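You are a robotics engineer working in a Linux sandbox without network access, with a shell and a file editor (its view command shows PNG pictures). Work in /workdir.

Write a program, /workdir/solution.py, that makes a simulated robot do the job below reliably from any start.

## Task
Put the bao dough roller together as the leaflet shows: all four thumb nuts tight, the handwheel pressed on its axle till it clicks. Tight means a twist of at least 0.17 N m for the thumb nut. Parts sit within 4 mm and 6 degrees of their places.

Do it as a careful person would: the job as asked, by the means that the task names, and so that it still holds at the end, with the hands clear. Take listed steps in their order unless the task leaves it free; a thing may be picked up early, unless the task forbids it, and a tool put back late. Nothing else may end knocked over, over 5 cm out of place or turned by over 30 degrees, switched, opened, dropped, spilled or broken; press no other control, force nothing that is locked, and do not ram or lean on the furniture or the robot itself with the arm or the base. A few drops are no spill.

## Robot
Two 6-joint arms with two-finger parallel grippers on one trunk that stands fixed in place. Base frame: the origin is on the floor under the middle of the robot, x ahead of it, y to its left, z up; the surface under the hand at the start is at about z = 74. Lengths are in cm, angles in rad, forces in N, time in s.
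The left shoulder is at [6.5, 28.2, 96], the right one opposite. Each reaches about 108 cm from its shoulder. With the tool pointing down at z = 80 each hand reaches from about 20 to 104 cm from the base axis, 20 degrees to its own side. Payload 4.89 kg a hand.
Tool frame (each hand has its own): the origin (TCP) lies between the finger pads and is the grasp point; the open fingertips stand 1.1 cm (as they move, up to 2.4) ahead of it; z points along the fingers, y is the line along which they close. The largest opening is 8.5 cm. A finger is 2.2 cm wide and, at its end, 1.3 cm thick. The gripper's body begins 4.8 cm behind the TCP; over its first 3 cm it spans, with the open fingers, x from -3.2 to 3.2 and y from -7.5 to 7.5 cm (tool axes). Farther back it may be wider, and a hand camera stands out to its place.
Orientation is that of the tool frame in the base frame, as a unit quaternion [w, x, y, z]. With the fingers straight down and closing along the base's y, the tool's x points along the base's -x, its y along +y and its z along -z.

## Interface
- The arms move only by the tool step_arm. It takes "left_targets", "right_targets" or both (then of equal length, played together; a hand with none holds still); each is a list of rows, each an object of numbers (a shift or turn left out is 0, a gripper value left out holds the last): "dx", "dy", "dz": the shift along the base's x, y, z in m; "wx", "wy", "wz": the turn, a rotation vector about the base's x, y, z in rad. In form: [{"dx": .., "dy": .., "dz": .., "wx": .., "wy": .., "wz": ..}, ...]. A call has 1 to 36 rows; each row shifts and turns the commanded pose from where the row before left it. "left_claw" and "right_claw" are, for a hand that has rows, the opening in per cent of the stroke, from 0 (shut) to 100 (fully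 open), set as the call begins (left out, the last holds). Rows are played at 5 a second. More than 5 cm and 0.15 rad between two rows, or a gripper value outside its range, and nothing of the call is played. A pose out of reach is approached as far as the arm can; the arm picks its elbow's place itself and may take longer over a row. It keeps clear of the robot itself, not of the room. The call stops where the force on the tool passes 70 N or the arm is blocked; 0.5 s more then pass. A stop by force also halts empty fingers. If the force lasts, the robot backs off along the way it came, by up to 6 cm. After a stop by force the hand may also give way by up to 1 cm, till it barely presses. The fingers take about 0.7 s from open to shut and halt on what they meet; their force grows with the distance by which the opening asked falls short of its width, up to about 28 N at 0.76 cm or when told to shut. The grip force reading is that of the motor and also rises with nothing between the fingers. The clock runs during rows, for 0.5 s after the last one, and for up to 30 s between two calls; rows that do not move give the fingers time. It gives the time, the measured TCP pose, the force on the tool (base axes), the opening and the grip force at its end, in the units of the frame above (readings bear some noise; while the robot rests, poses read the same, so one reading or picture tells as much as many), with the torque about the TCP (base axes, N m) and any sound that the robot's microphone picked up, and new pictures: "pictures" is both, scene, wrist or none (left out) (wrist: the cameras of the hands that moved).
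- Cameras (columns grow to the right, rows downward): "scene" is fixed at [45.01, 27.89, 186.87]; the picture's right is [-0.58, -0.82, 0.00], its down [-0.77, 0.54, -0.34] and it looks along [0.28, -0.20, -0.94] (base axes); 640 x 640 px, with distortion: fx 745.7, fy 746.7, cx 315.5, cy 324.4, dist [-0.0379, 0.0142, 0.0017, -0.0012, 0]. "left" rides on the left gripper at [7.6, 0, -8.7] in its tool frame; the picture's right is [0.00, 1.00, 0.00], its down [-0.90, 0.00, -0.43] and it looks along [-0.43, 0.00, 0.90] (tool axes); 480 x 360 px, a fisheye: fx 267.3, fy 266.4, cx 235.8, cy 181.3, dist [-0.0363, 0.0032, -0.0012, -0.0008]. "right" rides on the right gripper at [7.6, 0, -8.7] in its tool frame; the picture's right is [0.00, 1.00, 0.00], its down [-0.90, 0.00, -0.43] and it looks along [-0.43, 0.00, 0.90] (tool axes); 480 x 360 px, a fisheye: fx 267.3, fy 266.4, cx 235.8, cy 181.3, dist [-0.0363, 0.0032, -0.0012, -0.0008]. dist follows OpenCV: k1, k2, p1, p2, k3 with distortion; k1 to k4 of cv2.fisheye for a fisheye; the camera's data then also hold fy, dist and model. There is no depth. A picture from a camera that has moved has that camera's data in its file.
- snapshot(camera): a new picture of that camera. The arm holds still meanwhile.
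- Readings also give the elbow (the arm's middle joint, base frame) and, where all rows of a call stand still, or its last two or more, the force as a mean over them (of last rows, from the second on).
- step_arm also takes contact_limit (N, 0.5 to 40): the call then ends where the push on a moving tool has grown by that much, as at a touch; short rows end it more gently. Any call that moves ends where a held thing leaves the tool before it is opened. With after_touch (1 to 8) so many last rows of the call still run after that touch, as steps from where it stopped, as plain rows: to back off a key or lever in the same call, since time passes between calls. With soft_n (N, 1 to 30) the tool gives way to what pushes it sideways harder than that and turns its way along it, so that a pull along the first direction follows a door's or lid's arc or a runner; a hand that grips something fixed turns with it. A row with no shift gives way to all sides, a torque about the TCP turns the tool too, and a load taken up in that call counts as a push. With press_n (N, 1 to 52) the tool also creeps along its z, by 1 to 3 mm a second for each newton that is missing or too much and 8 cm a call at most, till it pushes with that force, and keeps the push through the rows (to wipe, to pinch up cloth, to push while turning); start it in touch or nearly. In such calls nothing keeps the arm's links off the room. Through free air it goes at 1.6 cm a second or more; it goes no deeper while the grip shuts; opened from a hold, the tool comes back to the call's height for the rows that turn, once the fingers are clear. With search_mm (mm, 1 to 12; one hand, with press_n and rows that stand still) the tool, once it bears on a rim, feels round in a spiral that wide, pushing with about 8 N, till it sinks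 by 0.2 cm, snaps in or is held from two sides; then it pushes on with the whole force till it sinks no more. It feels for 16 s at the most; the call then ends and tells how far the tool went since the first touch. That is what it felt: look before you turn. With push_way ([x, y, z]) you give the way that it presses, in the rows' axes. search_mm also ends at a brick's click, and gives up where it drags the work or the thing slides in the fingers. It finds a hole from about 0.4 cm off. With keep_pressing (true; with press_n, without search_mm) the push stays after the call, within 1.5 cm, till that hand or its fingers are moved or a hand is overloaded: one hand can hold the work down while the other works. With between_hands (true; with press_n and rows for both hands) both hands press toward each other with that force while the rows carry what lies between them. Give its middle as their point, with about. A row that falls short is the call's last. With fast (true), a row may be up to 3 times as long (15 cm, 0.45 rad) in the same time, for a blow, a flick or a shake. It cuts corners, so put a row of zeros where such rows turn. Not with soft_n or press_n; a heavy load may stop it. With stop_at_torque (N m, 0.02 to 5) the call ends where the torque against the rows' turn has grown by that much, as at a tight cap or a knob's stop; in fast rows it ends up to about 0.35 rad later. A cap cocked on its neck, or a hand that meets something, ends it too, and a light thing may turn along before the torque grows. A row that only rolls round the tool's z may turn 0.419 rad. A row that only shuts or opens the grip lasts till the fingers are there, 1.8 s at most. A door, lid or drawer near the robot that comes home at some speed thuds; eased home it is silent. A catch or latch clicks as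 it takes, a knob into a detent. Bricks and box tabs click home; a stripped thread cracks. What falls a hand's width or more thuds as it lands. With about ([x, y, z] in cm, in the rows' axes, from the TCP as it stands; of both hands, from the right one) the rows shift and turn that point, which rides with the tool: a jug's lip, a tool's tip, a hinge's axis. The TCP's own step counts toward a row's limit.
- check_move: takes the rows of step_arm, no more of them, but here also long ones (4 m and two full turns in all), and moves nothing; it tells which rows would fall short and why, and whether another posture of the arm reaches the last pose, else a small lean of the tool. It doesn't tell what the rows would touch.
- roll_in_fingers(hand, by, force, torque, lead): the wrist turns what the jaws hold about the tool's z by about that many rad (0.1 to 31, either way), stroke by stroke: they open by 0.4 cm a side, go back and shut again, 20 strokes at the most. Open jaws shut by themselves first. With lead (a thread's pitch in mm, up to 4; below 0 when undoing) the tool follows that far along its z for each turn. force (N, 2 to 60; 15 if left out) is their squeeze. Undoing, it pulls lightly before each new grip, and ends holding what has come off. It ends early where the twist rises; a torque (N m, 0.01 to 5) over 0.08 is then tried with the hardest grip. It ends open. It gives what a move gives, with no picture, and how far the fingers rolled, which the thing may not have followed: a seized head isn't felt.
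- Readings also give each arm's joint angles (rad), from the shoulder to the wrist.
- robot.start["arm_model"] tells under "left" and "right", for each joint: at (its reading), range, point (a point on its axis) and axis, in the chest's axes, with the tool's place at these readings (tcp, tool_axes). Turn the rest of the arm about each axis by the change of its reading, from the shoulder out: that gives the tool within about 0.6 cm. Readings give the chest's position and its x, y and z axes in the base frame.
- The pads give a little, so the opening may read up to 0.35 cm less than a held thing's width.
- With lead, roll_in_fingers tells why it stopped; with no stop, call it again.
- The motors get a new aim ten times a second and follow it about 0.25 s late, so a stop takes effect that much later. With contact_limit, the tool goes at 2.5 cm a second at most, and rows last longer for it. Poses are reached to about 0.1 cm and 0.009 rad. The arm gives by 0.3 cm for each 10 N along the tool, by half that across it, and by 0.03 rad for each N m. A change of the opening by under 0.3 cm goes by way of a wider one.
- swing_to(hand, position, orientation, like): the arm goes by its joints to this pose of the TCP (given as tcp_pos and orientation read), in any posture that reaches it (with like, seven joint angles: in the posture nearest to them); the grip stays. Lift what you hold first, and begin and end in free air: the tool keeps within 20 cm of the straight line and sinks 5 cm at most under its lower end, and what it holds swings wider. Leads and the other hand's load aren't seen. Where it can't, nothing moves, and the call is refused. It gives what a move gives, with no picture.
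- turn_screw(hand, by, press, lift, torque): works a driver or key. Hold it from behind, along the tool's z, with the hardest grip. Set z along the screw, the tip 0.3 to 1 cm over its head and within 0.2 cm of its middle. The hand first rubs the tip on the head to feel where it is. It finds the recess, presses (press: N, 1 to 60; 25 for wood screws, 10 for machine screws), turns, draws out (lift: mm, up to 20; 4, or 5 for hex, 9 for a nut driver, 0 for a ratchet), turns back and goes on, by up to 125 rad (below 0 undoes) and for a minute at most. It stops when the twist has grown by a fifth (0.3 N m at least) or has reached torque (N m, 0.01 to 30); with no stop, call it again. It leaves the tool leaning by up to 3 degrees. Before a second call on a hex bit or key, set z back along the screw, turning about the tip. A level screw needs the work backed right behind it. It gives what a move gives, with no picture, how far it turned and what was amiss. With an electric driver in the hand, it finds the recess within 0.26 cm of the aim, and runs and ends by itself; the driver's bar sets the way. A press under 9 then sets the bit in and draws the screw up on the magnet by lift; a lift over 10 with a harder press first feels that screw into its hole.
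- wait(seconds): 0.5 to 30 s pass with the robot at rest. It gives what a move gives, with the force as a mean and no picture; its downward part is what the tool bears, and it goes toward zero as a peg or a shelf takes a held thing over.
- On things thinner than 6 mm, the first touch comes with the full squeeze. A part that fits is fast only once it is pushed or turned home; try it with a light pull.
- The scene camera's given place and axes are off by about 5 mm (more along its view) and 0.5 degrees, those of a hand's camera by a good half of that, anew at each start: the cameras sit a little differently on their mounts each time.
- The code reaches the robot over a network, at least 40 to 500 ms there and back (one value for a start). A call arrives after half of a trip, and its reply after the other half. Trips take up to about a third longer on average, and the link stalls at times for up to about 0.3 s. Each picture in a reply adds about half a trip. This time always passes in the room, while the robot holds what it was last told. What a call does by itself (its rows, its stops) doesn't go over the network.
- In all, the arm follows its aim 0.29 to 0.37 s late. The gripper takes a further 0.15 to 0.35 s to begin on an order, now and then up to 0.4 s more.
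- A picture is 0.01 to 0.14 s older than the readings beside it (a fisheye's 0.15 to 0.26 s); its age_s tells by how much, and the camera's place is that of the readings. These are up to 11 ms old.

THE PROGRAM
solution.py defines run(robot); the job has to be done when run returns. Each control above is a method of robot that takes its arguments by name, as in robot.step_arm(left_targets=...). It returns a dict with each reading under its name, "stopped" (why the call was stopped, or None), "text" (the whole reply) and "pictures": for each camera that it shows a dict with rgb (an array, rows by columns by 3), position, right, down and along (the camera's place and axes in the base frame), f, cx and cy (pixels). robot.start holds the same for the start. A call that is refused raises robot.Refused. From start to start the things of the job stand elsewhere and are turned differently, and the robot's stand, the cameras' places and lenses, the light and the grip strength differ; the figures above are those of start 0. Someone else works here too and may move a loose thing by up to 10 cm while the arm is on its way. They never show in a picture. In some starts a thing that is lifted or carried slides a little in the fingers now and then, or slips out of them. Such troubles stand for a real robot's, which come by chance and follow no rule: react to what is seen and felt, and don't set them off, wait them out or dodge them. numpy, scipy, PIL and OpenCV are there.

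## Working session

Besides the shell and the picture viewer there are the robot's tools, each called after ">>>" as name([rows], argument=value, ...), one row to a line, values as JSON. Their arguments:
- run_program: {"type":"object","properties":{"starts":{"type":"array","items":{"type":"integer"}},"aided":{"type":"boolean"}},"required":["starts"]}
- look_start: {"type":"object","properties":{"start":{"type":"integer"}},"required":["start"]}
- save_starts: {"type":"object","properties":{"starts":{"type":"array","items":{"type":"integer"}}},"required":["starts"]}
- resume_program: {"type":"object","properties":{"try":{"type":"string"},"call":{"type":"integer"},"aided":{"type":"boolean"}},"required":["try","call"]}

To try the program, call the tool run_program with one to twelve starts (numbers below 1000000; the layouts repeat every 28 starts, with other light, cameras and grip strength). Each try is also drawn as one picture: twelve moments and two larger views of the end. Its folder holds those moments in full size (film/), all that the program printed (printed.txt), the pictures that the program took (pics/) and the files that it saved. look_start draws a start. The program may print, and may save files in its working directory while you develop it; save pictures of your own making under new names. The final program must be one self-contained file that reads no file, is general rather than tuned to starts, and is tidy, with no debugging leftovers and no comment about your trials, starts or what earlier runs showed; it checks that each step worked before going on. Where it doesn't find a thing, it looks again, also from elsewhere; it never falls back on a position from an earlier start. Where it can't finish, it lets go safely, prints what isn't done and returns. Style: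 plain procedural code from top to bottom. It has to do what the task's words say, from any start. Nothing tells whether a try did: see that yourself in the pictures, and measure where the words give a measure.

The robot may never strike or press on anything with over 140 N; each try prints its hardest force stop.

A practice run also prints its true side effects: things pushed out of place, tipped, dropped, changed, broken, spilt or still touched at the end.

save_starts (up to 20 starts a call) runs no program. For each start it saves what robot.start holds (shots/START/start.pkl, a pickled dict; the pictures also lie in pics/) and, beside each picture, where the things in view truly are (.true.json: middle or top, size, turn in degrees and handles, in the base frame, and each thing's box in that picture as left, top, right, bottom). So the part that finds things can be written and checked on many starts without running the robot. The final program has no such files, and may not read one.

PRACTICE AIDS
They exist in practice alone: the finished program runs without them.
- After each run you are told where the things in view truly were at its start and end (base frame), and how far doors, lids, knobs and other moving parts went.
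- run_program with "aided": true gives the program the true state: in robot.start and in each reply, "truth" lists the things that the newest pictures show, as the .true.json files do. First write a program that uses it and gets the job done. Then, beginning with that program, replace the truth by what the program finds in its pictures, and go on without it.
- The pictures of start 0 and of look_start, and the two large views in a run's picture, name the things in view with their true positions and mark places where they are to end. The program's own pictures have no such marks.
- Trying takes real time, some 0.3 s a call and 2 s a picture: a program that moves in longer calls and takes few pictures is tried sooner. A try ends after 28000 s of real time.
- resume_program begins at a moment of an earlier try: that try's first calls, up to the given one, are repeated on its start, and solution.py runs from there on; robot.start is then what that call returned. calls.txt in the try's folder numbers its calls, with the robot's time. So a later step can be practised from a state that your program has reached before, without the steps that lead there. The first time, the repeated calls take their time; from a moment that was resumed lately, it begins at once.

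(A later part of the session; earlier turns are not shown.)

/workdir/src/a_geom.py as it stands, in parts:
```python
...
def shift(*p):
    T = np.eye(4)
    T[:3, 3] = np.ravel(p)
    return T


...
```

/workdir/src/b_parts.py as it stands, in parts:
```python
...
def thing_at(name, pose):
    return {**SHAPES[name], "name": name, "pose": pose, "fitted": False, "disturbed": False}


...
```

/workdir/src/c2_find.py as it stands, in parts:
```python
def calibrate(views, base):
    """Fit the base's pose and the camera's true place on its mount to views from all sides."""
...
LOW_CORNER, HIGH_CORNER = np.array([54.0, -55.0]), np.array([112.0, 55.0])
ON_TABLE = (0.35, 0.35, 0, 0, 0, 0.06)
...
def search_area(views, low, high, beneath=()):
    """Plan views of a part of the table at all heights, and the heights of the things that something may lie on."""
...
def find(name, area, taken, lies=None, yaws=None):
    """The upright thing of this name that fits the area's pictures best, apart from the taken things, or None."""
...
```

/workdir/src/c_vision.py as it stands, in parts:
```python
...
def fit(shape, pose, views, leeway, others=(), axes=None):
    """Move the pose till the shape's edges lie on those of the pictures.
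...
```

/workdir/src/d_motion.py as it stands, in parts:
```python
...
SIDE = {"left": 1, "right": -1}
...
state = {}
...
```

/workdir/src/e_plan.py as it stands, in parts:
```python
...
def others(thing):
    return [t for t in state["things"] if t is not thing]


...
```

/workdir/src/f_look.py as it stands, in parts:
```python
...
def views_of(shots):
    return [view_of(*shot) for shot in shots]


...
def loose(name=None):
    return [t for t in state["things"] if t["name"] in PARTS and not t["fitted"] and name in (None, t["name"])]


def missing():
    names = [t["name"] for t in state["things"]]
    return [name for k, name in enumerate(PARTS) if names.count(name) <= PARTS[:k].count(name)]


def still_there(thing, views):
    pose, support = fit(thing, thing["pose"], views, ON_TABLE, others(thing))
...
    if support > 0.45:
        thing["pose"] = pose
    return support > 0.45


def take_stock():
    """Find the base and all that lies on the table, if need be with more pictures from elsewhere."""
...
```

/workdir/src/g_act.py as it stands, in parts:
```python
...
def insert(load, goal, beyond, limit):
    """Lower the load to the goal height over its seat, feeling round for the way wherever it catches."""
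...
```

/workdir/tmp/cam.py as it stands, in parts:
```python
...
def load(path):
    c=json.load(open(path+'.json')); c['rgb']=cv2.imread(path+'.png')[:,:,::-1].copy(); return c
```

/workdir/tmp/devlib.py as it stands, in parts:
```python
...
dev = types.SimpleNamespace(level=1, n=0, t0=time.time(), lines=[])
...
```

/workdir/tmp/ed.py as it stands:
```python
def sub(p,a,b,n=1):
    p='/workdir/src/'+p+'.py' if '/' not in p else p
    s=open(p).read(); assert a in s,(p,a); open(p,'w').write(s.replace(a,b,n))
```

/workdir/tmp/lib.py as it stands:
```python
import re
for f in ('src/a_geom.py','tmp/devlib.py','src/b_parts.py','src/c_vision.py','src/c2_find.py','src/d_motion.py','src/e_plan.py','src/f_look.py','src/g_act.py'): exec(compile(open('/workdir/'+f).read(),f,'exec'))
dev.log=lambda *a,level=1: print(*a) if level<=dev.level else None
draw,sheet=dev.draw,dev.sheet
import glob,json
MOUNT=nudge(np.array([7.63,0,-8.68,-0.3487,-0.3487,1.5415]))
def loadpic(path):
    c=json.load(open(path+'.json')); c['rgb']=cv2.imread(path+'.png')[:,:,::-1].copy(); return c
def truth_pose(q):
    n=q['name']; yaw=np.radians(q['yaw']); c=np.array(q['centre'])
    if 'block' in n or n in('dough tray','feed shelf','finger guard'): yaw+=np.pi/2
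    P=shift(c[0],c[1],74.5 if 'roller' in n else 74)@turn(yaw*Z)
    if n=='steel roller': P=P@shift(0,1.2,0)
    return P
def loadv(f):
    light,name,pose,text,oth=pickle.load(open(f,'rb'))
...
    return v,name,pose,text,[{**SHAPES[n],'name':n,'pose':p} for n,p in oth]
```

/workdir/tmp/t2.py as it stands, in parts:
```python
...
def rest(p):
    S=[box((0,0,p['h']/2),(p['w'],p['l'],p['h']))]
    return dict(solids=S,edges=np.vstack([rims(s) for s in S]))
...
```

```bash
cd /workdir; cat src/f_look.py; cat tmp/t17.py
```

```text
# ---------------------------------------------------------------- looking round

PARTS = (["finger guard", "feed shelf", "dough tray", "handwheel", "wooden roller", "steel roller"]
         + ["brass block", "white block", "black block"] * 2 + ["thumb nut"] * 4)


def go(hand, *poses, **options):
    stopped = move(hand, *poses, **options)
    if stopped:
        raise Trouble(f"the {hand} hand was stopped: {stopped}")


def travel(hand, pose, **options):
    """Up, across above everything, and down to the pose."""
    go(hand, aloft(state["aim"][hand]), aloft(pose), pose, **options)


def view_of(hand, reading):
    return make_view(reading["pictures"][hand], tool(hand, reading), state["mount"][hand], reading[hand + "_finger_gap"])


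def look(hand, *poses, **options):
    go(hand, *poses, rest=2, pictures="wrist", **options)
    return view_of(hand, state["reading"])


def park(hand):
    parked = hand_pose((54, 44 * SIDE[hand], 102))
    if length(tool(hand)[:3, 3] - parked[:3, 3]) > 1:
        travel(hand, parked)


def use(hand):
    park("left" if hand == "right" else "right")


def sweep(yaw):
    """Each hand pictures its half of the table. Gives (hand, reading) for each picture."""
    shots = []
    for hand, side in SIDE.items():
        use(hand)
        for x, y, lean in ((68, 38, 0), (88, 37, 0.2), (86, 12, 0.2), (68, 12, 0)):
            travel(hand, hand_pose((x, y * side, 97), yaw * side, -lean * Y), gap=8.5, rest=2, pictures="wrist")
            shots.append((hand, state["reading"]))
    return shots


def views_of(shots):
    return [view_of(*shot) for shot in shots]


def views_round(spot, near):
    """Views of a spot from three sides, from this near if there is room."""
    hand, views = "left" if spot[1] > 0 else "right", []
    use(hand)
    for yaw in (-1.9, 0, 1.9):
        for far, lean in product(range(near, 24, 3), (0, 0.2, 0.4, 0.6)):
            pose = hand_pose(spot, yaw, -lean * Y) @ shift(4, 0, -far)
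            if pose[2, 3] > TABLE + 8 and within_reach(hand, pose) and has_room(pose, 8.5, state["things"], 2, DESCENT):
                travel(hand, pose, gap=8.5, rest=2, pictures="wrist")
                views.append(view_of(hand, state["reading"]))
                break
    return views


def find_base():
    """Find the roller's base and calibrate each hand's camera on it. Gives the pictures of the table."""
    shots = []
    for yaw in (0, 1.2, -1.2):
        shots += sweep(yaw)
        base = find("base", search_area(views_of(shots), LOW_CORNER, HIGH_CORNER), [], yaws=0.6)
        if base:
            break
    else:
        raise Trouble("the roller's base is not to be seen")
    for hand in ("right", "left"):
        use(hand)
        views, side = views_of(shot for shot in shots if shot[0] == hand), SIDE[hand]
        for dx, dy, yaw, tilt in ((0, 0, QUARTER * side, 0.1), (-2, 0, 0, 0), (0, 3 * side, -QUARTER * side, -0.2)):
            views.append(look(hand, hand_pose(base["pose"][:3, 3] + [dx, dy, 16], yaw) @ turn(tilt * Y)))
        base["pose"], correction, support = calibrate(views, base["pose"])
        dev.log("calibrated", hand, base["pose"][:2, 3], rotvec(base["pose"]), correction[:3, 3], support)  #dev
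        if support < 0.5:
            raise Trouble("the roller's base is not to be made out")
        state["mount"][hand] = state["mount"][hand] @ correction
    state["base"] = base["pose"]
    state["things"].append(base)
    return shots


def find_stands(area):
    """Find the leaflet, which stands behind the base, and the rest that the rollers lie on."""
    things, off = state["things"], area["spots"] - state["base"][:3, 3]
    behind = {**area, "spots": area["spots"][(off[:, 0] > 14) & (np.abs(off[:, 1]) < 25)]}
    leaflet = find("leaflet", behind, things, [turn(-np.pi / 3 * Y)], 0.3)
    things += [leaflet] * bool(leaflet)
    rest = find("full rest", area, things)
    dev.log("stands", bool(leaflet), bool(rest))  #dev
    if rest:
        things.append(thing_at("rest", rest["pose"]))
        for name, x in (("wooden roller", -3.3), ("steel roller", 3.3)):
            roller = thing_at(name, rest["pose"] @ shift(x, 0, 0.5))
            things += [roller] * still_there(roller, area["views"])


def loose(name=None):
    return [t for t in state["things"] if t["name"] in PARTS and not t["fitted"] and name in (None, t["name"])]


def missing():
    names = [t["name"] for t in state["things"]]
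    return [name for k, name in enumerate(PARTS) if names.count(name) <= PARTS[:k].count(name)]


def still_there(thing, views):
    pose, support = fit(thing, thing["pose"], views, ON_TABLE, others(thing))
    dev.log("    stock", thing["name"], round(support, 2), level=1 + (support > 0.55))  #dev
    if support > 0.45:
        thing["pose"] = pose
    return support > 0.45


def take_stock():
    """Find the base and all that lies on the table, if need be with more pictures from elsewhere."""
    views = views_of(find_base())
    area = search_area(views, LOW_CORNER, HIGH_CORNER)
    find_stands(area)
    for yaw in (1.2, -1.2, None):
        for name in missing():
            thing = find(name, area, state["things"])
            state["things"] += [thing] * bool(thing)
            dev.log("found", name, *([thing["pose"][:3, 3], dev.err(thing)] if thing else [None]))  #dev
        if yaw and missing():
            views += views_of(sweep(yaw))
            area = search_area(views, LOW_CORNER, HIGH_CORNER)


def hunt(name, last):
    """Look for a part round the pose that it last had, first from afar and then closely."""
    guesses = [lifted(last, -fall) for fall in np.arange(0, last[2, 3] - TABLE + 0.4, 0.8)]
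    spot, views = np.array([*middle(name, last)[:2], TABLE + 2]), []
    for reach, near in ((14, 16), (3, 9)):
        views += views_round(spot, near)
        dev.keep_hunt(name, last, guesses, spot, reach, views)  #dev
        area = search_area(views, spot[:2] - reach, spot[:2] + reach, state["things"])
        thing = find_fallen(name, area, state["things"], guesses)
        if not thing:
            return
        guesses, spot = [thing["pose"]], middle(name, thing["pose"])
    dev.overlay(views[-1], thing, thing["pose"], "hunt")  #dev
    state["things"].append(thing)


def look_again():
    """Check all loose parts, and search for those that have moved: round their last places, then everywhere."""
    views = views_of(sweep(0))
    gone = [thing for thing in loose() if thing["disturbed"] or not still_there(thing, views)]
    for thing in gone:
        state["things"] = others(thing)
    for thing in gone:
        hunt(thing["name"], thing["pose"])
    for yaw in (1.2, -1.2):
        if missing():
            views += views_of(sweep(yaw))
        for name in missing():
            area = search_area(views, LOW_CORNER, HIGH_CORNER)
            area["spots"] = area["spots"][gap_to(state["things"], area["spots"] + 0.4 * Z) > 0.3]
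            thing = find_fallen(name, area, state["things"], [])
            if thing:
                hunt(name, thing["pose"])
import sys; sys.path.insert(0,'tmp')
from lib import *
import lib,pickle,time
for s in sys.argv[1:]:
    truth,log=pickle.load(open(f'runs/009_start{s}/survey.pkl','rb'))
    state.update(mount={h:MOUNT for h in SIDE},things=[],reading={'truth':truth})
    shots=log[:4]+log[7:11]
    base=find('base',search_area(views_of(shots),LOW_CORNER,HIGH_CORNER),[],yaws=0.6)
    for h,l in (('left',log[:7]),('right',log[7:])):
        base['pose'],c,sup=calibrate(views_of(l),base['pose']); state['mount'][h]=MOUNT@c
    state['base']=base['pose']; state['things'].append(base)
    lib.find_base=lambda: shots
    dev.level=0; take_stock(); views=views_of(shots); print(s,missing())
    for t in loose():
        print(' ',t['name'].split()[0],*[round(fit(t,d@t['pose'],views,ON_TABLE,others(t))[1],2) for d in (np.eye(4),shift(2,1,0),shift(0,4,0))],end=';')
    print(); print(' leaflet',state['things'][1]['pose'][:3,3]-base['pose'][:3,3])
```

```bash
cd /workdir; cat src/g_act.py
```

```text
# ---------------------------------------------------------------- handling

IN_HAND = (0.03, 0.02, 0.4, 0.01, 0.04, 0.003)
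IN_SEAT = (0.2, 0.2, 0.25, 0.03, 0.03, 0.02)
ON_STUD = (0.03, 0.03, 0.4, 0, 0, 0)
TIGHT, PITCH, THREAD_START = 0.24, 1.25, 0.75


def over(seat, height):
    return seat @ shift(0, 0, height)


def sight(thing, views, leeway=ON_TABLE):
    """Correct the thing's pose from new views; the last of them must show it about where it should be."""
    pose = fit(thing, thing["pose"], views, leeway, others(thing))[0]
    support = fit(thing, pose, views[-1:], 0.2 * np.array(leeway), others(thing))[1]
    off = length(pose[:3, 3] - thing["pose"][:3, 3])
    dev.log("    sight", thing["name"], pose[:3, 3], "off", round(off, 3), "support", round(support, 2), dev.err({**thing, "pose": pose}))  #dev
    dev.overlay(views[-1], thing, pose, f"s{support:.2f} o{off:.2f}")  #dev
    if support < 0.33 or off > 1:
        raise Trouble(f"the {thing['name']} is not where it should be")
    thing["pose"] = pose


def pick(thing, plan):
    """Close the fingers on the thing. Gives the load: the plan with the thing and its pose in the tool's frame."""
    hand, grip = plan["hand"], plan["grip"]["pose"]
    thing["disturbed"] = True
    use(hand)
    travel(hand, aloft(thing["pose"] @ grip), gap=plan["gap"])
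    views = [look(hand, lifted(thing["pose"] @ grip, 6))]
    sight(thing, views)
    views.append(look(hand, thing["pose"] @ grip, step=0.6, contact_limit=6))
    sight(thing, views)
    go(hand, thing["pose"] @ grip)
    go(hand, gap=0, rest=1, gain=0)
    go(hand, rest=2, gain=0)
    dev.log("    gap", finger_gap(hand), state["reading"][hand + "_gripper_force"], state["reading"][hand + "_force"])  #dev
    if not holding(plan):
        go(hand, gap=plan["gap"], rest=1, gain=0)
        raise Trouble(f"the fingers missed the {thing['name']}")
    off = (inv(tool(hand)) @ thing["pose"] @ grip)[:3, 3]
    state["load"] = {**plan, "thing": thing, "held": shift(off * [1, 0, 1]) @ inv(grip),
                     "home": thing["pose"] if stands(thing) else plan["seat"]}
    return state["load"]


def stands(thing):
    return thing["pose"][2, 2] > 0.9999 and thing["pose"][2, 3] < TABLE + 0.51


def holding(plan):
    return max(plan["grip"]["width"] - 0.5, 0.12) < finger_gap(plan["hand"]) < plan["grip"]["width"] + 0.4


def check_hold(load, view):
    """See how the thing sits in the fingers now: it may have slid down, sagged or fallen out."""
    hand, thing = load["hand"], load["thing"]
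    if not holding(load):
        dev.log("    LOST", finger_gap(hand), [q for q in state["reading"].get("truth", []) if q["name"] == thing["name"]])  #dev
        raise Trouble(f"the {thing['name']} has slipped out")
    axes = view["tool"] @ shift(0, 0, tip_length(finger_gap(hand)) - 0.6)
    level = unit(np.cross(axes[:3, 1], Z))
    axes[:3, :3] = np.c_[level, axes[:3, 1], np.cross(level, axes[:3, 1])]
    pose, support = fit(thing, view["tool"] @ load["held"], [view], IN_HAND, (), axes)
    dev.log("    in hand", (pose - view["tool"] @ load["held"])[:3, 3], rotvec(inv(view["tool"]) @ pose @ inv(load["held"])), "support", round(support, 2), "gap", finger_gap(hand), dev.err({**thing, "pose": pose}), "prior", dev.err({**thing, "pose": view["tool"] @ load["held"]}))  #dev
    dev.overlay(view, thing, pose, f"h{support:.2f}")  #dev
    if support > 0.3:
        load["held"] = inv(view["tool"]) @ pose


def tool_for(load, pose):
    return pose @ inv(load["held"])


def height_over(load, seat):
    return (inv(seat) @ tool(load["hand"]) @ load["held"])[2, 3]


def bring(load, pose):
    """Carry the load to this pose, no higher than it takes to pass over everything, and look at it there."""
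    hand, thing = load["hand"], load["thing"]
    points = np.vstack([hand_shape(load["grip"]["width"])[1][::4], corners(thing["name"], load["held"])[::2]])
    path = [state["aim"][hand]] + way(state["aim"][hand], tool_for(load, pose), 2.5)
    heights = []
    for at in path:
        swept = carry(at, points)
        lift = LOW - swept[:, 2].min()
        while gap_to(others(thing), swept + lift * Z).min() < 1.3:
            lift += 0.7
        heights.append(at[2, 3] + lift)
    heights = maximum_filter1d([path[0][2, 3], *heights, path[-1][2, 3]], 5)[1:-1]
    heights = np.minimum(np.maximum.accumulate(heights), np.maximum.accumulate(heights[::-1])[::-1])
    raised = [lifted(at, height - at[2, 3]) for at, height in zip(path, heights)]
    go(hand, raised[0], step=0.8, contact_limit=20)
    dev.carry(load, raised)  #dev
    check_hold(load, look(hand, *raised[1:], path[-1], step=2.8))


def release(load, wider=0.5):
    """Open the fingers and draw back. Gives a view of the thing."""
    hand = load["hand"]
    go(hand, gap=load["grip"]["width"] + wider, rest=1, gain=0)
    state["load"] = None
    go(hand, lifted(state["aim"][hand], 2), step=1)
    return look(hand, lifted(tool(hand), 4))


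def set_down(load, spot):
    """Put the load down on the table. Gives a view of it."""
    bring(load, lifted(spot, 4.5))
    if not move(load["hand"], tool_for(load, lifted(spot, 1)), step=0.6, contact_limit=6):
        move(load["hand"], tool_for(load, lifted(spot, -0.5)), step=0.15, contact_limit=4)
    load["thing"]["pose"] = spot
    return release(load, load["gap"] - load["grip"]["width"])


def approach(load, pose):
    """Bring the load along its z to the pose in short stages, so that the arm's steady error is averaged out."""
    for k in range(1, 6):
        if move(load["hand"], tool_for(load, over(pose, 0.3 * (5 - k))), gain=1 / k, contact_limit=10):
            break


def lower(load, seat, height, step, limit):
    """Lower the load to this height over the seat, or till it bears on something. Gives the height reached."""
    hand = load["hand"]
    move(hand, tool_for(load, over(seat, height)), step=step, gain=0.2, contact_limit=limit)
    dev.log("    down", (inv(seat) @ tool(hand) @ load["held"])[:3, 3], state["reading"][hand + "_force"])  #dev
    if height_over(load, seat) > height + 0.55 or not holding(load):
        check_hold(load, look(hand, gain=0))
    return height_over(load, seat)


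def spiral(load, k):
    return load["seat"] @ shift(load["play"] * np.sqrt(k) * np.array([np.cos(2.4 * k), np.sin(2.4 * k), 0]))


def insert(load, goal, beyond, limit):
    """Lower the load to the goal height over its seat, feeling round for the way wherever it catches."""
    bring(load, over(load["seat"], load["entry"] + 2))
    approach(load, over(load["seat"], load["entry"] + 0.3))
    for k in range(12):
        height = lower(load, spiral(load, k), goal - beyond, 0.15, limit)
        if height < goal + load["snug"]:
            return
        move(load["hand"], tool_for(load, over(spiral(load, k + 1), height + 0.5)), step=0.3, contact_limit=15)
    raise Trouble(f"the {load['name']} does not go in")


def check_seat(thing, seat, views):
    thing["pose"] = seat
    sight(thing, views, IN_SEAT)
    points = thing["edges"][:, :3]
    off = carry(inv(seat) @ thing["pose"], points) - points
    dev.log("    seated", (inv(seat) @ thing["pose"])[:3, 3], np.degrees(rotvec(inv(seat) @ thing["pose"])), "top", off[:, 2].max().round(2), "side", length(off[:, :2]).max().round(2))  #dev
    return off[:, 2].max() < 0.36 and length(off[:, :2]).max() < 0.55


def put(load):
    """Thread the thing onto its studs or pins, or lay it into its bed, and see that it sits."""
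    hand = load["hand"]
    insert(load, load["drop"], 0.1 if load["drop"] else 0.25, 10)
    load["thing"]["pose"] = load["seat"]
    views = [release(load)]
    above = aloft(tool(hand))
    views.append(look(hand, above, max((above @ shift(0, y, 0) for y in (-7, 7)), key=lambda p: spare_reach(hand, p))))
    if not check_seat(load["thing"], load["seat"], views):
        raise Trouble(f"the {load['name']} does not sit right")


def screw(load):
    """Set the nut on its stud and run it down till the twist twice rises to the torque asked for."""
    hand, thing, seat = load["hand"], load["thing"], load["seat"]
    if not begun(thing, load):
        insert(load, THREAD_START, 0.45, 6)
        if height_over(load, seat) < THREAD_START - 0.3:
            for key in ("held", "home"):
                load[key] = load[key] @ shift(0, 0, 1.4) @ turn(np.pi * X)
            raise Trouble("the thumb nut is upside down and misses the thread")
    tight = 0
    for _ in range(9):
        thing["pose"] = over(seat, max(height_over(load, seat), 0))
        state["load"] = None
        reading = order("roll_in_fingers", hand=hand, by=12.5, force=15, torque=TIGHT, lead=PITCH)
        dev.text(height_over(load, seat), yaw_and_lean(tool(hand))[0], yaw_and_lean(state["aim"][hand])[0])  #dev
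        tight = tight + 1 if "rose to the torque" in (reading["stopped"] or "") else 0
        state["aim"][hand] = tool(hand)
        sight(thing, [look(hand, gain=0)], ON_STUD)
        height = (inv(seat) @ thing["pose"])[2, 3]
        if tight == 2:
            break
        load["held"] = inv(load["grip"]["pose"])
        go(hand, tool_for(load, over(seat, max(height, 0.1))), step=0.2, contact_limit=8)
    if tight < 2 or height > THREAD_START:
        raise Trouble("the thumb nut does not run down")
    go(hand, lifted(state["aim"][hand], 3), step=1)


def press(load):
    """Push the handwheel onto the axle till it clicks, try it with a light pull, and leave the roller centred."""
    hand, seat, clear = load["hand"], load["seat"], load["entry"] + 2.2
    outward = seat[:3, 2]
    if not begun(load["thing"], load):
        bring(load, over(seat, clear))
        approach(load, over(seat, load["entry"] + 0.6))
    for k in range(4):
        lower(load, spiral(load, k), 0.1, 0.1, 6)
        order("step_arm", **{hand + "_targets": [{"dx": 0}] * 10}, press_n=25, search_mm=4, push_way=(-outward).tolist())
        dev.text(height_over(load, seat), list(state["reading"]))  #dev
        state["aim"][hand] = tool(hand)
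        stopped = move(hand, shift(1.6 * outward) @ tool(hand), step=0.06, contact_limit=4)
        dev.text(height_over(load, seat))  #dev
        if stopped and state["clicked"] and holding(load):
            go(hand, shift(-0.3 * outward) @ tool(hand), step=0.1)
            go(hand, gap=7, rest=1, gain=0)
            state["load"] = None
            look(hand, tool(hand) @ shift(0, 0, -6), step=1)  #dev
            return go(hand, tool(hand) @ shift(0, 0, -6), step=1)
        check_hold(load, look(hand, gain=0))
    move(hand, tool_for(load, over(seat, clear)), step=0.3, contact_limit=10)
    raise Trouble("the handwheel does not click on")


# ---------------------------------------------------------------- the job

def let_go():
    """Put down what a hand still holds, and raise both hands."""
    load = state["load"]
    if load:
        hand = load["hand"]
        move(hand, rest=4, gain=0)
        load["thing"]["pose"] = tool(hand) @ load["held"]
        if holding(load):
            try:
                set_down(load, load["home"])
            except Trouble as trouble:
                print(trouble)
                load["thing"]["pose"] = tool(hand) @ load["held"]
                move(hand, gap=load["gap"], rest=1, gain=0)
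    state["load"] = None
    for hand in SIDE:
        if tool(hand)[2, 3] < HIGH - 1:
            move(hand, aloft(tool(hand)), step=1, contact_limit=15)


def begun(thing, step):
    """Whether the thing is already in line with its seat and no higher than its entry."""
    off = inv(step["seats"][0]) @ thing["pose"]
    return length(off[:2, 3]) < 0.5 and off[2, 2] > 0.98 and off[2, 3] < step["entry"] + 0.2


def set_upright(thing):
    """Stand a fallen part up on the table, in several turns if need be. Gives it as it was found again."""
    for _ in range(4):
        if stands(thing):
            return thing
        plan = plan_righting(thing)
        dev.plan("righting", plan)  #dev
        if plan is None:
            raise Trouble(f"there is no way to take the fallen {thing['name']}")
        set_down(pick(thing, plan), plan["seat"])
        state["things"] = others(thing)
        hunt(thing["name"], plan["seat"])
        if thing["name"] in missing():
            raise Trouble(f"the {thing['name']} is not to be seen")
        thing = state["things"][-1]
    raise Trouble(f"the {thing['name']} does not stand up")


def stage(thing, step, obstacles):
    """Move the thing to a spot from which it can go straight to its seat."""
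    plan = plan_halfway(thing, endings(thing, step), obstacles)
    dev.plan("halfway", plan)  #dev
    if plan is None:
        raise Trouble(f"there is no way to take the {thing['name']}")
    sight(thing, [set_down(pick(thing, plan), plan["seat"])])
    thing["disturbed"] = False


def make_room(steps):
    """Move the parts that could no longer be taken once the roller stands."""
    finished = [thing_at(step["name"], step["seats"][0]) for step in steps[:-1]]
    for step in {step["name"]: step for step in steps[2:]}.values():
        for thing in loose(step["name"]):
            thing = set_upright(thing)
            if not next(takes(thing["pose"], any_grip(thing), [state["things"][0]] + finished), None):
                dev.log("MAKE ROOM", thing["name"])  #dev
                stage(thing, step, finished)


def fit_part(step):
    name, seat = step["name"], step["seats"][0]
    work = {"thumb nut": screw, "handwheel": press}.get(name, put)
    if not loose(name):
        raise Trouble(f"no {name} is to be seen")
    thing = min(loose(name), key=lambda t: length(t["pose"][:3, 3] - seat[:3, 3]) + 100 * stands(t))
    dev.log("STEP", name, thing["pose"][:3, 3])  #dev
    if begun(thing, step) and work is put:
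        found = thing["pose"]
        if check_seat(thing, seat, views_round(middle(name, seat), 9)):
            return thing.update(pose=seat, fitted=True)
        thing["pose"] = found
    finishes = endings(thing, step)
    if begun(thing, step) and work is not put:
        thing["pose"] = over(seat, (inv(seat) @ thing["pose"])[2, 3])
    else:
        thing = set_upright(thing)
        if not next(takes(thing["pose"], finishes, others(thing)), None):
            stage(thing, step, [])
    plan = next(takes(thing["pose"], finishes, others(thing)), None)
    dev.plan("direct", plan)  #dev
    if plan is None:
        raise Trouble(f"there is no way to take the {name}")
    work(pick(thing, plan))
    thing.update(pose=plan["seat"], fitted=True)


def persist(action, *arguments):
    """Try an action; where it fails, let go, look round and try again. Tells whether it worked."""
    for attempt in range(7):
        try:
            if attempt:
                let_go()
                look_again()
            action(*arguments)
            return True
        except Trouble as trouble:
            print(trouble)
            dev.log("TROUBLE", trouble)  #dev
    return False


def run(robot):
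    state.update(robot=robot, reading=robot.start, aim={}, mount={}, things=[], load=None, clicked=False)
    for hand in SIDE:
        state["aim"][hand] = tool(hand)
        state["mount"][hand] = MOUNT
    to_do = steps(np.eye(4))
    try:
        take_stock()
        to_do = steps(state["base"])
        persist(make_room, to_do)
        to_do = dev.select(to_do)  #dev
        while to_do and persist(fit_part, to_do[0]):
            to_do.pop(0)
        let_go()
        for hand in SIDE:
            park(hand)
    except Trouble as trouble:
        print(trouble)
        let_go()
    print("Not fitted: " + ", ".join(step["name"] for step in to_do) if to_do else "The roller is put together.")
```

```bash
cd /workdir/tmp; cat ed.py; cat > e1.py <<'EOF'
from ed import sub
sub('f_look','''        for name, x in (("wooden roller", -3.3), ("steel roller", 3.3)):
            roller = thing_at(name, rest["pose"] @ shift(x, 0, 0.5))
            things += [roller] * still_there(roller, area["views"])
''','''        for name, x in (("wooden roller", -3.3), ("steel roller", 3.3)):
            things.append(thing_at(name, rest["pose"] @ shift(x, 0, 0.5)))
''')
sub('f_look','''    dev.log("    stock", thing["name"], round(support, 2), level=1 + (support > 0.55))  #dev
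    if support > 0.45:
        thing["pose"] = pose
    return support > 0.45
''','''    dev.log("    stock", thing["name"], round(support, 2), level=1 + (support > 0.55))  #dev
    there = support > (0.36 if "roller" in thing["name"] else 0.5)
    if there:
        thing["pose"] = pose
    return there
''')
EOF
cat lib.py; cat build.py
```

```text
def sub(p,a,b,n=1):
    p='/workdir/src/'+p+'.py' if '/' not in p else p
    s=open(p).read(); assert a in s,(p,a); open(p,'w').write(s.replace(a,b,n))
import re
for f in ('src/a_geom.py','tmp/devlib.py','src/b_parts.py','src/c_vision.py','src/c2_find.py','src/d_motion.py','src/e_plan.py','src/f_look.py','src/g_act.py'): exec(compile(open('/workdir/'+f).read(),f,'exec'))
dev.log=lambda *a,level=1: print(*a) if level<=dev.level else None
draw,sheet=dev.draw,dev.sheet
import glob,json
MOUNT=nudge(np.array([7.63,0,-8.68,-0.3487,-0.3487,1.5415]))
def loadpic(path):
    c=json.load(open(path+'.json')); c['rgb']=cv2.imread(path+'.png')[:,:,::-1].copy(); return c
def truth_pose(q):
    n=q['name']; yaw=np.radians(q['yaw']); c=np.array(q['centre'])
    if 'block' in n or n in('dough tray','feed shelf','finger guard'): yaw+=np.pi/2
    P=shift(c[0],c[1],74.5 if 'roller' in n else 74)@turn(yaw*Z)
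    if n=='steel roller': P=P@shift(0,1.2,0)
    return P
def loadv(f):
    light,name,pose,text,oth=pickle.load(open(f,'rb'))
    v=dict(light); v['image']=cv2.GaussianBlur(v['rgb'].astype(np.float32),(0,0),0.6); v['unexplained']=np.ones((360,480),np.uint8)
    return v,name,pose,text,[{**SHAPES[n],'name':n,'pose':p} for n,p in oth]
import sys,glob,re
# usage: build.py [final] [last=N] [resume=path] [extra=file]
opt=dict(a.split('=') if '=' in a else (a,1) for a in sys.argv[1:])
files=['a_geom','b_parts','c_vision','c2_find','d_motion','e_plan','f_look','g_act']
src=[open(f'/workdir/src/{f}.py').read() for f in files]
if 'final' in opt:
    text=''.join(l for l in ''.join(src).splitlines(True) if not l.rstrip().endswith('#dev'))
else:
    text=src[0]+'\n'+open('/workdir/tmp/devlib.py').read()+f"\ndev.last={opt.get('last')}\n"+''.join(src[1:])
    if 'extra' in opt: text+='\n'+open(opt['extra']).read()
open('/workdir/solution.py','w').write(text)
compile(text,'solution.py','exec')
print(len(text.splitlines()),'lines')
```

```bash
cd /workdir/tmp; python3 e1.py; cd ..; cat > tmp/t18.py <<'EOF'
import sys; sys.path.insert(0,'tmp')
from lib import *
import lib,pickle,time
for s in sys.argv[1:]:
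    truth,log=pickle.load(open(f'runs/009_start{s}/survey.pkl','rb'))
    state.update(mount={h:MOUNT for h in SIDE},things=[],reading={'truth':truth})
    shots=log[:4]+log[7:11]
    base=find('base',search_area(views_of(shots),LOW_CORNER,HIGH_CORNER),[],yaws=0.6)
    for h,l in (('left',log[:7]),('right',log[7:])):
        base['pose'],c,sup=calibrate(views_of(l),base['pose']); state['mount'][h]=MOUNT@c
    state['base']=base['pose']; state['things'].append(base)
    lib.find_base=lambda: shots
    lib.sweep=lambda yaw: print('SWEEP wanted',missing()) or []
    dev.level=0; take_stock(); views=views_of(shots); print(s,missing())
    for t in loose():
        if 'roller' in t['name']:
            p,sup=fit(t,t['pose'],views,ON_TABLE,others(t))
            print(' ',t['name'],dev.err(t),'refined',dev.err({**t,'pose':p}),round(sup,2))
        else: print(' ',t['name'].split()[0],dev.err(t),end=';')
    print()
EOF
time python3 tmp/t18.py 3 7 13 & python3 tmp/t18.py 19 22 27 > tmp/o2.txt; wait; cat tmp/o2.txt
```

```text
3 []
  wooden roller err [6.74 0.21 0.  ] tilt 90 refined err [6.72 0.22 0.  ] tilt 90 0.66
  steel roller err [-6.61  2.01 -0.  ] tilt 90 refined err [-6.81  2.05 -0.  ] tilt 90 0.46
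  finger err [0.1  0.03 0.  ] tilt 0;  feed err [0.02 0.07 0.  ] tilt 0;  dough err [ 0.01 -0.04 -0.  ] tilt 0;  handwheel err [ 0.17 -0.05 -0.  ] tilt 0;  brass err [-0.02 -0.    0.  ] tilt 0;  white err [0.05 0.02 0.  ] tilt 0;  black err [-0.03  0.05  0.  ] tilt 0;  brass err [-0.01  0.09  0.  ] tilt 0;  white err [-0.   -0.03  0.  ] tilt 0;  black err [-0.01 -0.    0.  ] tilt 0;  thumb err [ 0.02 -0.04  0.  ] tilt 0;  thumb err [ 0.04 -0.06  0.  ] tilt 0;  thumb err [0.04 0.01 0.  ] tilt 0;  thumb err [0.04 0.04 0.  ] tilt 0;
7 []
  wooden roller err [ 6.37 -1.99  0.  ] tilt 90 refined err [ 6.31 -2.02  0.  ] tilt 90 0.56
  steel roller err [-5.59  4.19 -0.  ] tilt 90 refined err [-5.59  4.17 -0.  ] tilt 90 0.52
  finger err [-0.03 -0.08  0.  ] tilt 0;  feed err [ 0.01 -0.    0.  ] tilt 0;  dough err [ 0.03 -0.01 -0.  ] tilt 0;  handwheel err [ 0.02 -0.02 -0.  ] tilt 0;  brass err [-0.03  0.02  0.  ] tilt 0;  white err [ 0.04 -0.03  0.  ] tilt 0;  black err [0.   0.06 0.  ] tilt 0;  brass err [0.   0.02 0.  ] tilt 0;  white err [0.04 0.06 0.  ] tilt 0;  black err [0.02 0.01 0.  ] tilt 0;  thumb err [-0.05  0.01 -0.  ] tilt 0;  thumb err [-0.03 -0.07 -0.  ] tilt 0;  thumb err [-0.01  0.    0.  ] tilt 0;  thumb err [-0.03 -0.01 -0.  ] tilt 0;
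13 []
  wooden roller err [6.68 0.19 0.  ] tilt 90 refined err [6.69 0.31 0.  ] tilt 90 0.62
  steel roller err [-6.66  2.13 -0.  ] tilt 90 refined err [-6.69  2.16 -0.  ] tilt 90 0.68
  finger err [-0.05 -0.04  0.  ] tilt 0;  feed err [ 0.03 -0.05 -0.  ] tilt 0;  dough err [ 0.07  0.04 -0.  ] tilt 0;  handwheel err [-0.03 -0.05  0.  ] tilt 0;  brass err [ 0.04 -0.03  0.  ] tilt 0;  white err [0.02 0.01 0.  ] tilt 0;  black err [0.02 0.01 0.  ] tilt 0;  brass err [0.03 0.03 0.  ] tilt 0;  white err [-0.03  0.06  0.  ] tilt 0;  black err [0.04 0.02 0.  ] tilt 0;  thumb err [0.05 0.02 0.  ] tilt 0;  thumb err [-0.06  0.02  0.  ] tilt 0;  thumb err [ 0.02 -0.08  0.  ] tilt 0;  thumb err [-0.07 -0.06  0.  ] tilt 0;
19 []
  wooden roller err [ 6.07 -2.7  -0.  ] tilt 90 refined err [ 6.06 -2.73 -0.  ] tilt 90 0.71
  steel roller err [-5.07  4.88  0.  ] tilt 90 refined err [-5.24  5.07  0.  ] tilt 90 0.45
  finger err [ 0.09 -0.05  0.  ] tilt 0;  feed err [0.11 0.01 0.  ] tilt 0;  dough err [-0.03 -0.07 -0.  ] tilt 0;  handwheel err [ 0.09 -0.06  0.  ] tilt 0;  brass err [0.1  0.03 0.  ] tilt 0;  white err [0.13 0.07 0.  ] tilt 0;  black err [ 0.05 -0.01  0.  ] tilt 0;  brass err [0.02 0.04 0.  ] tilt 0;  white err [-0.03  0.06  0.  ] tilt 0;  black err [0.03 0.06 0.  ] tilt 0;  thumb err [0.01 0.03 0.  ] tilt 0;  thumb err [ 0.03 -0.08  0.  ] tilt 0;  thumb err [-0.01 -0.1   0.  ] tilt 0;  thumb err [0.04 0.03 0.  ] tilt 0;
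22 []
  wooden roller err [ 6.64 -0.91 -0.  ] tilt 90 refined err [ 6.63 -0.93 -0.  ] tilt 90 0.64
  steel roller err [-6.1   3.48  0.  ] tilt 90 refined err [-6.31  3.57  0.  ] tilt 90 0.5
  finger err [ 0.08 -0.06  0.  ] tilt 0;  feed err [ 0.06 -0.07 -0.  ] tilt 0;  dough err [-0.    0.06 -0.  ] tilt 0;  handwheel err [-0.    0.02  0.  ] tilt 0;  brass err [ 0.03 -0.01  0.  ] tilt 0;  white err [-0.01 -0.01  0.  ] tilt 0;  black err [0.07 0.05 0.  ] tilt 0;  brass err [ 0.03 -0.07  0.  ] tilt 0;  white err [0.04 0.04 0.  ] tilt 0;  black err [ 0.04 -0.01  0.  ] tilt 0;  thumb err [ 0.01 -0.02  0.  ] tilt 0;  thumb err [ 0.01 -0.03  0.  ] tilt 0;  thumb err [0.03 0.02 0.  ] tilt 0;  thumb err [0.06 0.02 0.  ] tilt 0;
27 []
  wooden roller err [ 6.65 -0.34  0.  ] tilt 90 refined err [ 6.63 -0.38  0.  ] tilt 90 0.62
  steel roller err [-6.37  2.86 -0.  ] tilt 90 refined err [-6.49  2.89 -0.  ] tilt 90 0.43
  finger err [ 0.08 -0.04  0.  ] tilt 0;  feed err [0.07 0.05 0.  ] tilt 0;  dough err [-0.06  0.04 -0.  ] tilt 0;  handwheel err [ 0.01 -0.14  0.  ] tilt 0;  brass err [-0.    0.04  0.  ] tilt 0;  white err [ 0.04 -0.02  0.  ] tilt 0;  black err [0.07 0.08 0.  ] tilt 0;  brass err [ 0.03 -0.01 -0.  ] tilt 0;  white err [ 0.12 -0.03  0.  ] tilt 0;  black err [0.07 0.09 0.  ] tilt 0;  thumb err [ 0.03 -0.08 -0.  ] tilt 0;  thumb err [ 0.04 -0.03  0.  ] tilt 0;  thumb err [-0.01 -0.07  0.  ] tilt 0;  thumb err [ 0.04 -0.07  0.  ] tilt 0;
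real	2m5.778s
user	2m2.229s
sys	0m0.993s
```

```bash
cd /workdir; cat tmp/devlib.py tmp/x_drop.py tmp/th.py tmp/th2.py
```

```text
import pickle, time, types, sys
np.set_printoptions(precision=3, suppress=True, linewidth=200)
dev = types.SimpleNamespace(level=1, n=0, t0=time.time(), lines=[])
def _log(*a, level=1):
    if level > dev.level: return
    t = state.get("reading", {}).get("t", 0) if "state" in globals() else 0
    with open("log.txt", "a") as f:
        print(f"[{t:7.1f} c{dev.n}]", *a, file=f)
dev.log = _log
def _draw(view, bodies, s=3, others=(), crop=True, size=None, gamma=0.8):
    im = cv2.resize((255 * (view['rgb'] / 255.) ** gamma).astype(np.uint8), None, fx=s, fy=s, interpolation=cv2.INTER_CUBIC)
    allp = []
    for shape, pose in bodies:
        e = visible_edges(view, shape, pose, others)
        if not len(e): continue
        px = (project(view, carry(pose, e[:, :3])) + 0.5) * s - 0.5; allp.append(px)
        for p in px: cv2.circle(im, (int(p[0] * 8), int(p[1] * 8)), 8, (0, 255, 0), -1, cv2.LINE_AA, 3)
    if crop and allp:
        a = np.vstack(allp); c = (a.min(0) + a.max(0)) / 2; r = (a.max(0) - a.min(0)).max() / 2 + 20 * s
        im = cv2.getRectSubPix(im, (int(2 * r), int(2 * r)), (float(c[0]), float(c[1])))
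    if size: im = cv2.resize(im, (size, size) if crop else (size, size * 3 // 4), interpolation=cv2.INTER_AREA)
    return im
dev.draw = _draw
def _sheet(ims, path, cols=4):
    h = max(i.shape[0] for i in ims); w = max(i.shape[1] for i in ims)
    M = np.zeros((h * ((len(ims) + cols - 1) // cols), w * cols, 3), np.uint8)
    for k, i in enumerate(ims): M[(k // cols) * h:(k // cols) * h + i.shape[0], (k % cols) * w:(k % cols) * w + i.shape[1]] = i
    cv2.imwrite(path, M[:, :, ::-1])
dev.sheet = _sheet
dev.keep = True
dev.tiles = []
dev.last = None
def _truth_pose(q):
    n = q['name']; yaw = np.radians(q['yaw']); c = np.array(q['centre'])
    return c
def _err(t):
    T = state["reading"].get("truth") or []
    T = [q for q in T if q["name"] == t["name"]]
    if not T: return ""
    h = {"dough tray": 1.1, "feed shelf": 1.0, "brass block": 1.3, "white block": 2, "black block": 1.2, "wooden roller": 1.8,
         "steel roller": 1.8, "finger guard": 1.0, "thumb nut": 0.7, "handwheel": 2.1}[t["name"]]
    c = carry(t["pose"], [0, -1.2 * (t["name"] == "steel roller"), h])
    q = min(T, key=lambda q: length(c - q["centre"]))
    return f"err {(c - q['centre']).round(2)} tilt {q['tilt']}"
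dev.err = _err
def _overlay(view, shape, pose, text):
    light = {k: v for k, v in view.items() if k not in ("image", "clear", "unexplained")}
    if dev.keep: pickle.dump((light, shape["name"], pose, text, [(t["name"], t["pose"]) for t in others(shape)]), open(f"v{dev.n:04d}_{len(dev.tiles):03d}.pkl", "wb"))
    im = _draw(view, [(shape, pose)], s=3, size=320)
    cv2.putText(im, f"c{dev.n} {text}", (3, 14), 0, 0.5, (255, 0, 255), 1, cv2.LINE_AA)
    cv2.imwrite(f"o{dev.n:04d}_{len(dev.tiles):03d}.jpg", im[:, :, ::-1]); dev.tiles.append(0)
dev.overlay = _overlay
def _plan(kind, p):
    if p is None: return dev.log("  plan", kind, None)
    dev.log("  plan", kind, p["hand"], "tilt", round(np.degrees(p["grip"].get("tilt", 0))), "width", p["grip"]["width"], "gap", round(p["gap"], 1), "drop", round(p.get("drop", 0), 1), "seat", p["seat"][:3, 3], "up", p["seat"][2, :3], "cost", round(p["cost"], 2))
dev.plan = _plan
def _text(*a):
    r = state["reading"]
    skip = ("chest", "truth", "t:", "left_joint", "right_joint", "left_elbow", "right_elbow", "left_orient", "right_orient")
    dev.log("    TEXT", *a, " | ".join(l for l in r["text"].splitlines() if not l.startswith(skip))[:900])
dev.text = _text

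dev.select = lambda steps: steps[:dev.last]
dev.carry = lambda load, path: dev.log("    carry", len(path), "heights", np.array([corners(load["thing"]["name"], p @ load["held"])[:, 2].min() - TABLE for p in path[::3]]).round(0))
def _keep_hunt(name, last, guesses, spot, reach, views):
    light = [{k: v for k, v in view.items() if k not in ("image", "clear", "unexplained")} for view in views]
    for l, v in zip(light, views): l["clear"] = v["clear"].astype(np.uint8)
    pickle.dump((name, last, guesses, spot, reach, light, [(t["name"], t["pose"], t["fitted"]) for t in state["things"]], state["reading"].get("truth")), open(f"h{dev.n:04d}.pkl", "wb"))
dev.keep_hunt = _keep_hunt
_carry = dev.carry
dev.dropped = set()
def _dropper(load, path):
    _carry(load, path)
    if not hasattr(dev, "rng"):
        dev.rng = np.random.default_rng(int(1000 * abs(state["robot"].start["left_tcp_pos"][0]) + DROP_SEED))
    key = sum(t["fitted"] for t in state["things"])
    if key in dev.dropped or "lie" in load or "seats" not in load or dev.rng.random() > DROP_P:
        return
    dev.dropped.add(key)
    k = int(dev.rng.uniform(0.15, 1.0) * len(path))
    hand = load["hand"]
    k0 = max(0, k - 3)
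    if k0: go(hand, *path[1:k0 + 1], step=2.8)
    move(hand, *path[k0:k + 1], step=2.8, gap=load["grip"]["width"] + 1.2, gain=0)
    move(hand, gap=0, rest=3, gain=0)
    dev.log("DROPPED", load["thing"]["name"], "at", (tool(hand) @ load["held"])[:3, 3], k, len(path))
    raise Trouble("test drop")
dev.carry = _dropper
DROP_P, DROP_SEED = 0.4, 1
# offline: re-run hunts from dumps:  th.py [level] files...
import sys; sys.path.insert(0,'tmp')
from lib import *
import time
def load_hunt(f):
    name,last,guesses,spot,reach,light,things,truth=pickle.load(open(f,'rb'))
    views=[{**l,'image':cv2.GaussianBlur(l['rgb'].astype(np.float32),(0,0),0.6),'unexplained':np.ones_like(l['clear'])} for l in light]
    state.update(things=[{**thing_at(n,p),'fitted':ft} for n,p,ft in things],reading={'truth':truth})
    return name,last,guesses,spot,reach,views
if __name__=='__main__':
  dev.level=int(sys.argv[1]); ims=[]
  for f in sys.argv[2:]:
    name,last,guesses,spot,reach,views=load_hunt(f); t=time.time()
    area=search_area(views,spot[:2]-reach,spot[:2]+reach,state['things'])
    th=find_fallen(name,area,state['things'],guesses)
    print(f,len(views),'views',th and (middle(name,th['pose']),th['pose'][2,:3]),f'{time.time()-t:.0f}s')
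    if th: ims+=[draw(v,[(th,th['pose'])],size=300,others=state['things']) for v in views[-3:]]
  if ims: sheet(ims,'tmp/a.png',6)
import sys; sys.path.insert(0,'tmp')
from th import *
cv2.setNumThreads(1)
out=[]; dev.log=lambda *a,level=1: out.append(a) if level==1 else None
for f in sys.argv[1:]:
    name,last,guesses,spot,reach,views=load_hunt(f); t=time.time()
    if reach<10: continue
    area=search_area(views,spot[:2]-reach,spot[:2]+reach,state['things'])
    out.clear(); th=find_fallen(name,area,state['things'],guesses)
    print(f[9:-4],name,*(out[-1][4:] if out else ['-']),f'{time.time()-t:.0f}s',flush=True)
```

```bash
cd /workdir; grep -n -A16 "^def find_stands" solution.py; grep -n "full rest" solution.py; python3 - <<'EOF'
import json,glob,numpy as np
for s in range(28):
    f=glob.glob(f'shots/{s}/pics/*scene*.true.json')
    if not f: print(s,'none'); continue
    T=json.load(open(f[0])); T=T if isinstance(T,list) else T.get('things',T)
    d={q['name']:q for q in T}
    if s==0: print([ (q['name']) for q in T]); print(d.get('steel roller')); print(d.get('wooden roller'))
    w,st=d.get('wooden roller'),d.get('steel roller')
    if not w or not st: print(s,'missing'); continue
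    k='centre' if 'centre' in w else 'middle'
    yaw=np.radians(st['yaw']); R=np.array([[np.cos(yaw),np.sin(yaw)],[-np.sin(yaw),np.cos(yaw)]])
    print(s,w['yaw'],st['yaw'],(R@(np.array(st[k][:2])-w[k][:2])).round(2), np.round(w[k][:2],1))
EOF
```

```text
1160:def find_stands(area):
1161-    """Find the leaflet, which stands behind the base, and the rest that the rollers lie on."""
1162-    things, off = state["things"], area["spots"] - state["base"][:3, 3]
1163-    behind = {**area, "spots": area["spots"][(off[:, 0] > 14) & (np.abs(off[:, 1]) < 25)]}
1164-    leaflet = find("leaflet", behind, things, [turn(-np.pi / 3 * Y)], 0.3)
1165-    things += [leaflet] * bool(leaflet)
1166-    rest = find("full rest", area, things)
1167-    dev.log("stands", bool(leaflet), bool(rest))  #dev
1168-    if rest:
1169-        things.append(thing_at("rest", rest["pose"]))
1170-        for name, x in (("wooden roller", -3.3), ("steel roller", 3.3)):
1171-            roller = thing_at(name, rest["pose"] @ shift(x, 0, 0.5))
1172-            things += [roller] * still_there(roller, area["views"])
1173-
1174-
1175-def loose(name=None):
1176-    return [t for t in state["things"] if t["name"] in PARTS and not t["fitted"] and name in (None, t["name"])]
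316:    "full rest": shape_of("wood", [REST] + roller_solids(8.2, -3.3, 2.3) + roller_solids(10.6, 3.3, 2.3)),
691:    yaws = yaws or (np.pi if name in ("handwheel", "steel roller", "full rest") else np.pi / 2)
1166:    rest = find("full rest", area, things)
['brass block', 'brass block', 'white block', 'white block', 'black block', 'black block', 'wooden roller', 'steel roller', 'finger guard', 'feed shelf', 'dough tray', 'thumb nut', 'thumb nut', 'thumb nut', 'thumb nut', 'handwheel']
{'name': 'steel roller', 'centre': [73.8, -29.0, 76.3], 'size': [3.6, 3.6, 18.8], 'yaw': 19.0, 'tilt': 90, 'foot_top_z': [74.3, 78.2], 'box': [464, 181, 527, 268]}
{'name': 'wooden roller', 'centre': [67.2, -30.1, 76.3], 'size': [3.6, 3.6, 16.4], 'yaw': 19.0, 'tilt': 90, 'foot_top_z': [74.3, 78.2], 'box': [500, 211, 556, 290]}
0 19.0 19.0 [ 6.6  -1.11] [ 67.2 -30.1]
1 -8.0 -7.0 [ 6.6  -1.21] [ 66.5 -22.8]
2 -20.0 -20.0 [ 6.61 -1.21] [ 64.5 -16.2]
3 3.0 3.0 [ 6.64 -1.25] [ 69.7 -36. ]
4 -5.0 -5.0 [ 6.53 -1.24] [ 60.8 -10.8]
5 10.0 10.0 [ 6.6  -1.16] [ 64.  -23.4]
6 -2.0 -2.0 [ 6.65 -1.27] [ 60.4 -32.2]
7 -17.0 -17.0 [ 6.64 -1.21] [ 66.4 -15. ]
8 7.0 7.0 [ 6.6  -1.21] [ 63.8 -18.5]
9 11.0 11.0 [ 6.6  -1.18] [ 63.9 -23.6]
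10 -10.0 -10.0 [ 6.6  -1.17] [ 60.4 -25.8]
11 -11.0 -11.0 [ 6.66 -1.25] [ 63.6 -26.7]
12 -3.0 -3.0 [ 6.67 -1.25] [ 63.7 -17.6]
13 2.0 2.0 [ 6.66 -1.23] [ 63.9 -28.3]
14 7.0 7.0 [ 6.6  -1.21] [ 63.5 -27.9]
15 -10.0 -10.0 [ 6.6  -1.17] [ 61.9 -23.9]
16 15.0 15.0 [ 6.6  -1.25] [ 61.1 -26.7]
17 -5.0 -5.0 [ 6.53 -1.24] [ 60.1 -20.6]
18 -2.0 -2.0 [ 6.64 -1.17] [ 61.2 -20.7]
19 -24.0 -24.0 [ 6.66 -1.19] [ 70.  -15.3]
20 20.0 20.0 [ 6.61 -1.13] [ 61.3 -28.9]
21 -7.0 -7.0 [ 6.6  -1.21] [ 64.6 -22.6]
22 -9.0 -9.0 [ 6.67 -1.17] [ 62.5 -25.4]
23 -12.0 -12.0 [ 6.61 -1.25] [ 66.8 -36.2]
24 -7.0 -7.0 [ 6.6  -1.21] [ 66.2 -25.3]
25 -9.0 -9.0 [ 6.57 -1.19] [ 62.1 -25.5]
26 -3.0 -3.0 [ 6.67 -1.15] [ 67.4 -22.9]
27 -3.0 -3.0 [ 6.57 -1.26] [ 66.1 -15.6]
```

```bash
cd /workdir; for d in runs/027_start* runs/028_start*; do echo == $d; grep -E "stands|stock .*roller|found .*roller" $d/log.txt | head -5; grep -A3 -E "STEP (wooden|steel)" $d/log.txt | grep -E "STEP|sight" | head -4| cut -c1-170; done
```

```text
== runs/027_start1
[   75.3 c17] stands True True
[  698.9 c180] STEP wooden roller [ 66.318 -22.875  74.5  ]
[  708.7 c183]     sight wooden roller [ 66.518 -22.711  74.5  ] off 0.258 support 0.55 err [ 0.02  0.09 -0.  ] tilt 90
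[  712.5 c184]     sight wooden roller [ 66.497 -22.7    74.5  ] off 0.024 support 0.57 err [-0.   0.1 -0. ] tilt 90
[  839.3 c238] STEP steel roller [ 73.065 -23.661  74.5  ]
== runs/027_start20
[   72.9 c17] stands True True
[  427.3 c129] STEP wooden roller [ 61.315 -28.879  74.5  ]
[  432.9 c131]     sight wooden roller [ 61.34  -28.929  74.5  ] off 0.056 support 0.59 err [ 0.04 -0.03 -0.  ] tilt 90
[  436.6 c132]     sight wooden roller [ 61.352 -28.924  74.5  ] off 0.013 support 0.6 err [ 0.05 -0.02 -0.  ] tilt 90
[  558.1 c187] STEP steel roller [ 67.545 -26.625  74.5  ]
== runs/028_start10
[   77.2 c17] stands True True
[  867.2 c213] STEP wooden roller [ 60.462 -25.888  74.5  ]
[  877.3 c216]     sight wooden roller [ 60.387 -25.729  74.5  ] off 0.176 support 0.56 err [-0.01  0.07 -0.  ] tilt 90
[  881.2 c217]     sight wooden roller [ 60.378 -25.723  74.5  ] off 0.011 support 0.51 err [-0.02  0.08 -0.  ] tilt 90
[ 1004.7 c271] STEP steel roller [ 66.906 -26.963  74.5  ]
== runs/028_start11
[   81.3 c17] stands True True
[  283.0 c91] STEP wooden roller [ 63.686 -26.664  74.5  ]
[  293.1 c94]     sight wooden roller [ 63.649 -26.655  74.5  ] off 0.038 support 0.64 err [ 0.05  0.04 -0.  ] tilt 90
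[  297.1 c95]     sight wooden roller [ 63.637 -26.698  74.5  ] off 0.044 support 0.64 err [ 0.04  0.   -0.  ] tilt 90
[  388.6 c120] STEP wooden roller [ 64.733 -21.613  74.5  ]
== runs/028_start12
[   79.8 c17] stands True True
[   79.8 c17] found wooden roller None
[  140.1 c26] found wooden roller None
[  190.1 c36] found wooden roller None
== runs/028_start2
[   77.4 c17] stands True True
== runs/028_start4
[   82.1 c17] stands True True
[  412.9 c118] STEP wooden roller [ 60.545 -10.838  74.5  ]
[  419.7 c120]     sight wooden roller [ 60.753 -10.736  74.5  ] off 0.232 support 0.62 err [-0.05  0.06 -0.  ] tilt 90
[  423.8 c121]     sight wooden roller [ 60.743 -10.742  74.5  ] off 0.012 support 0.48 err [-0.06  0.06 -0.  ] tilt 90
[  509.2 c144] STEP wooden roller [ 60.729 -10.694  74.5  ]
== runs/028_start6
[   82.4 c17] stands True True
[ 1244.4 c290] STEP wooden roller [ 60.13  -32.227  74.5  ]
[ 1255.4 c293]     sight wooden roller [ 60.428 -32.198  74.5  ] off 0.3 support 0.61 err [0.03 0.   0.  ] tilt 90
[ 1259.5 c294]     sight wooden roller [ 60.448 -32.198  74.5  ] off 0.019 support 0.55 err [0.05 0.   0.  ] tilt 90
== runs/028_start8
[   83.1 c17] stands True True
```

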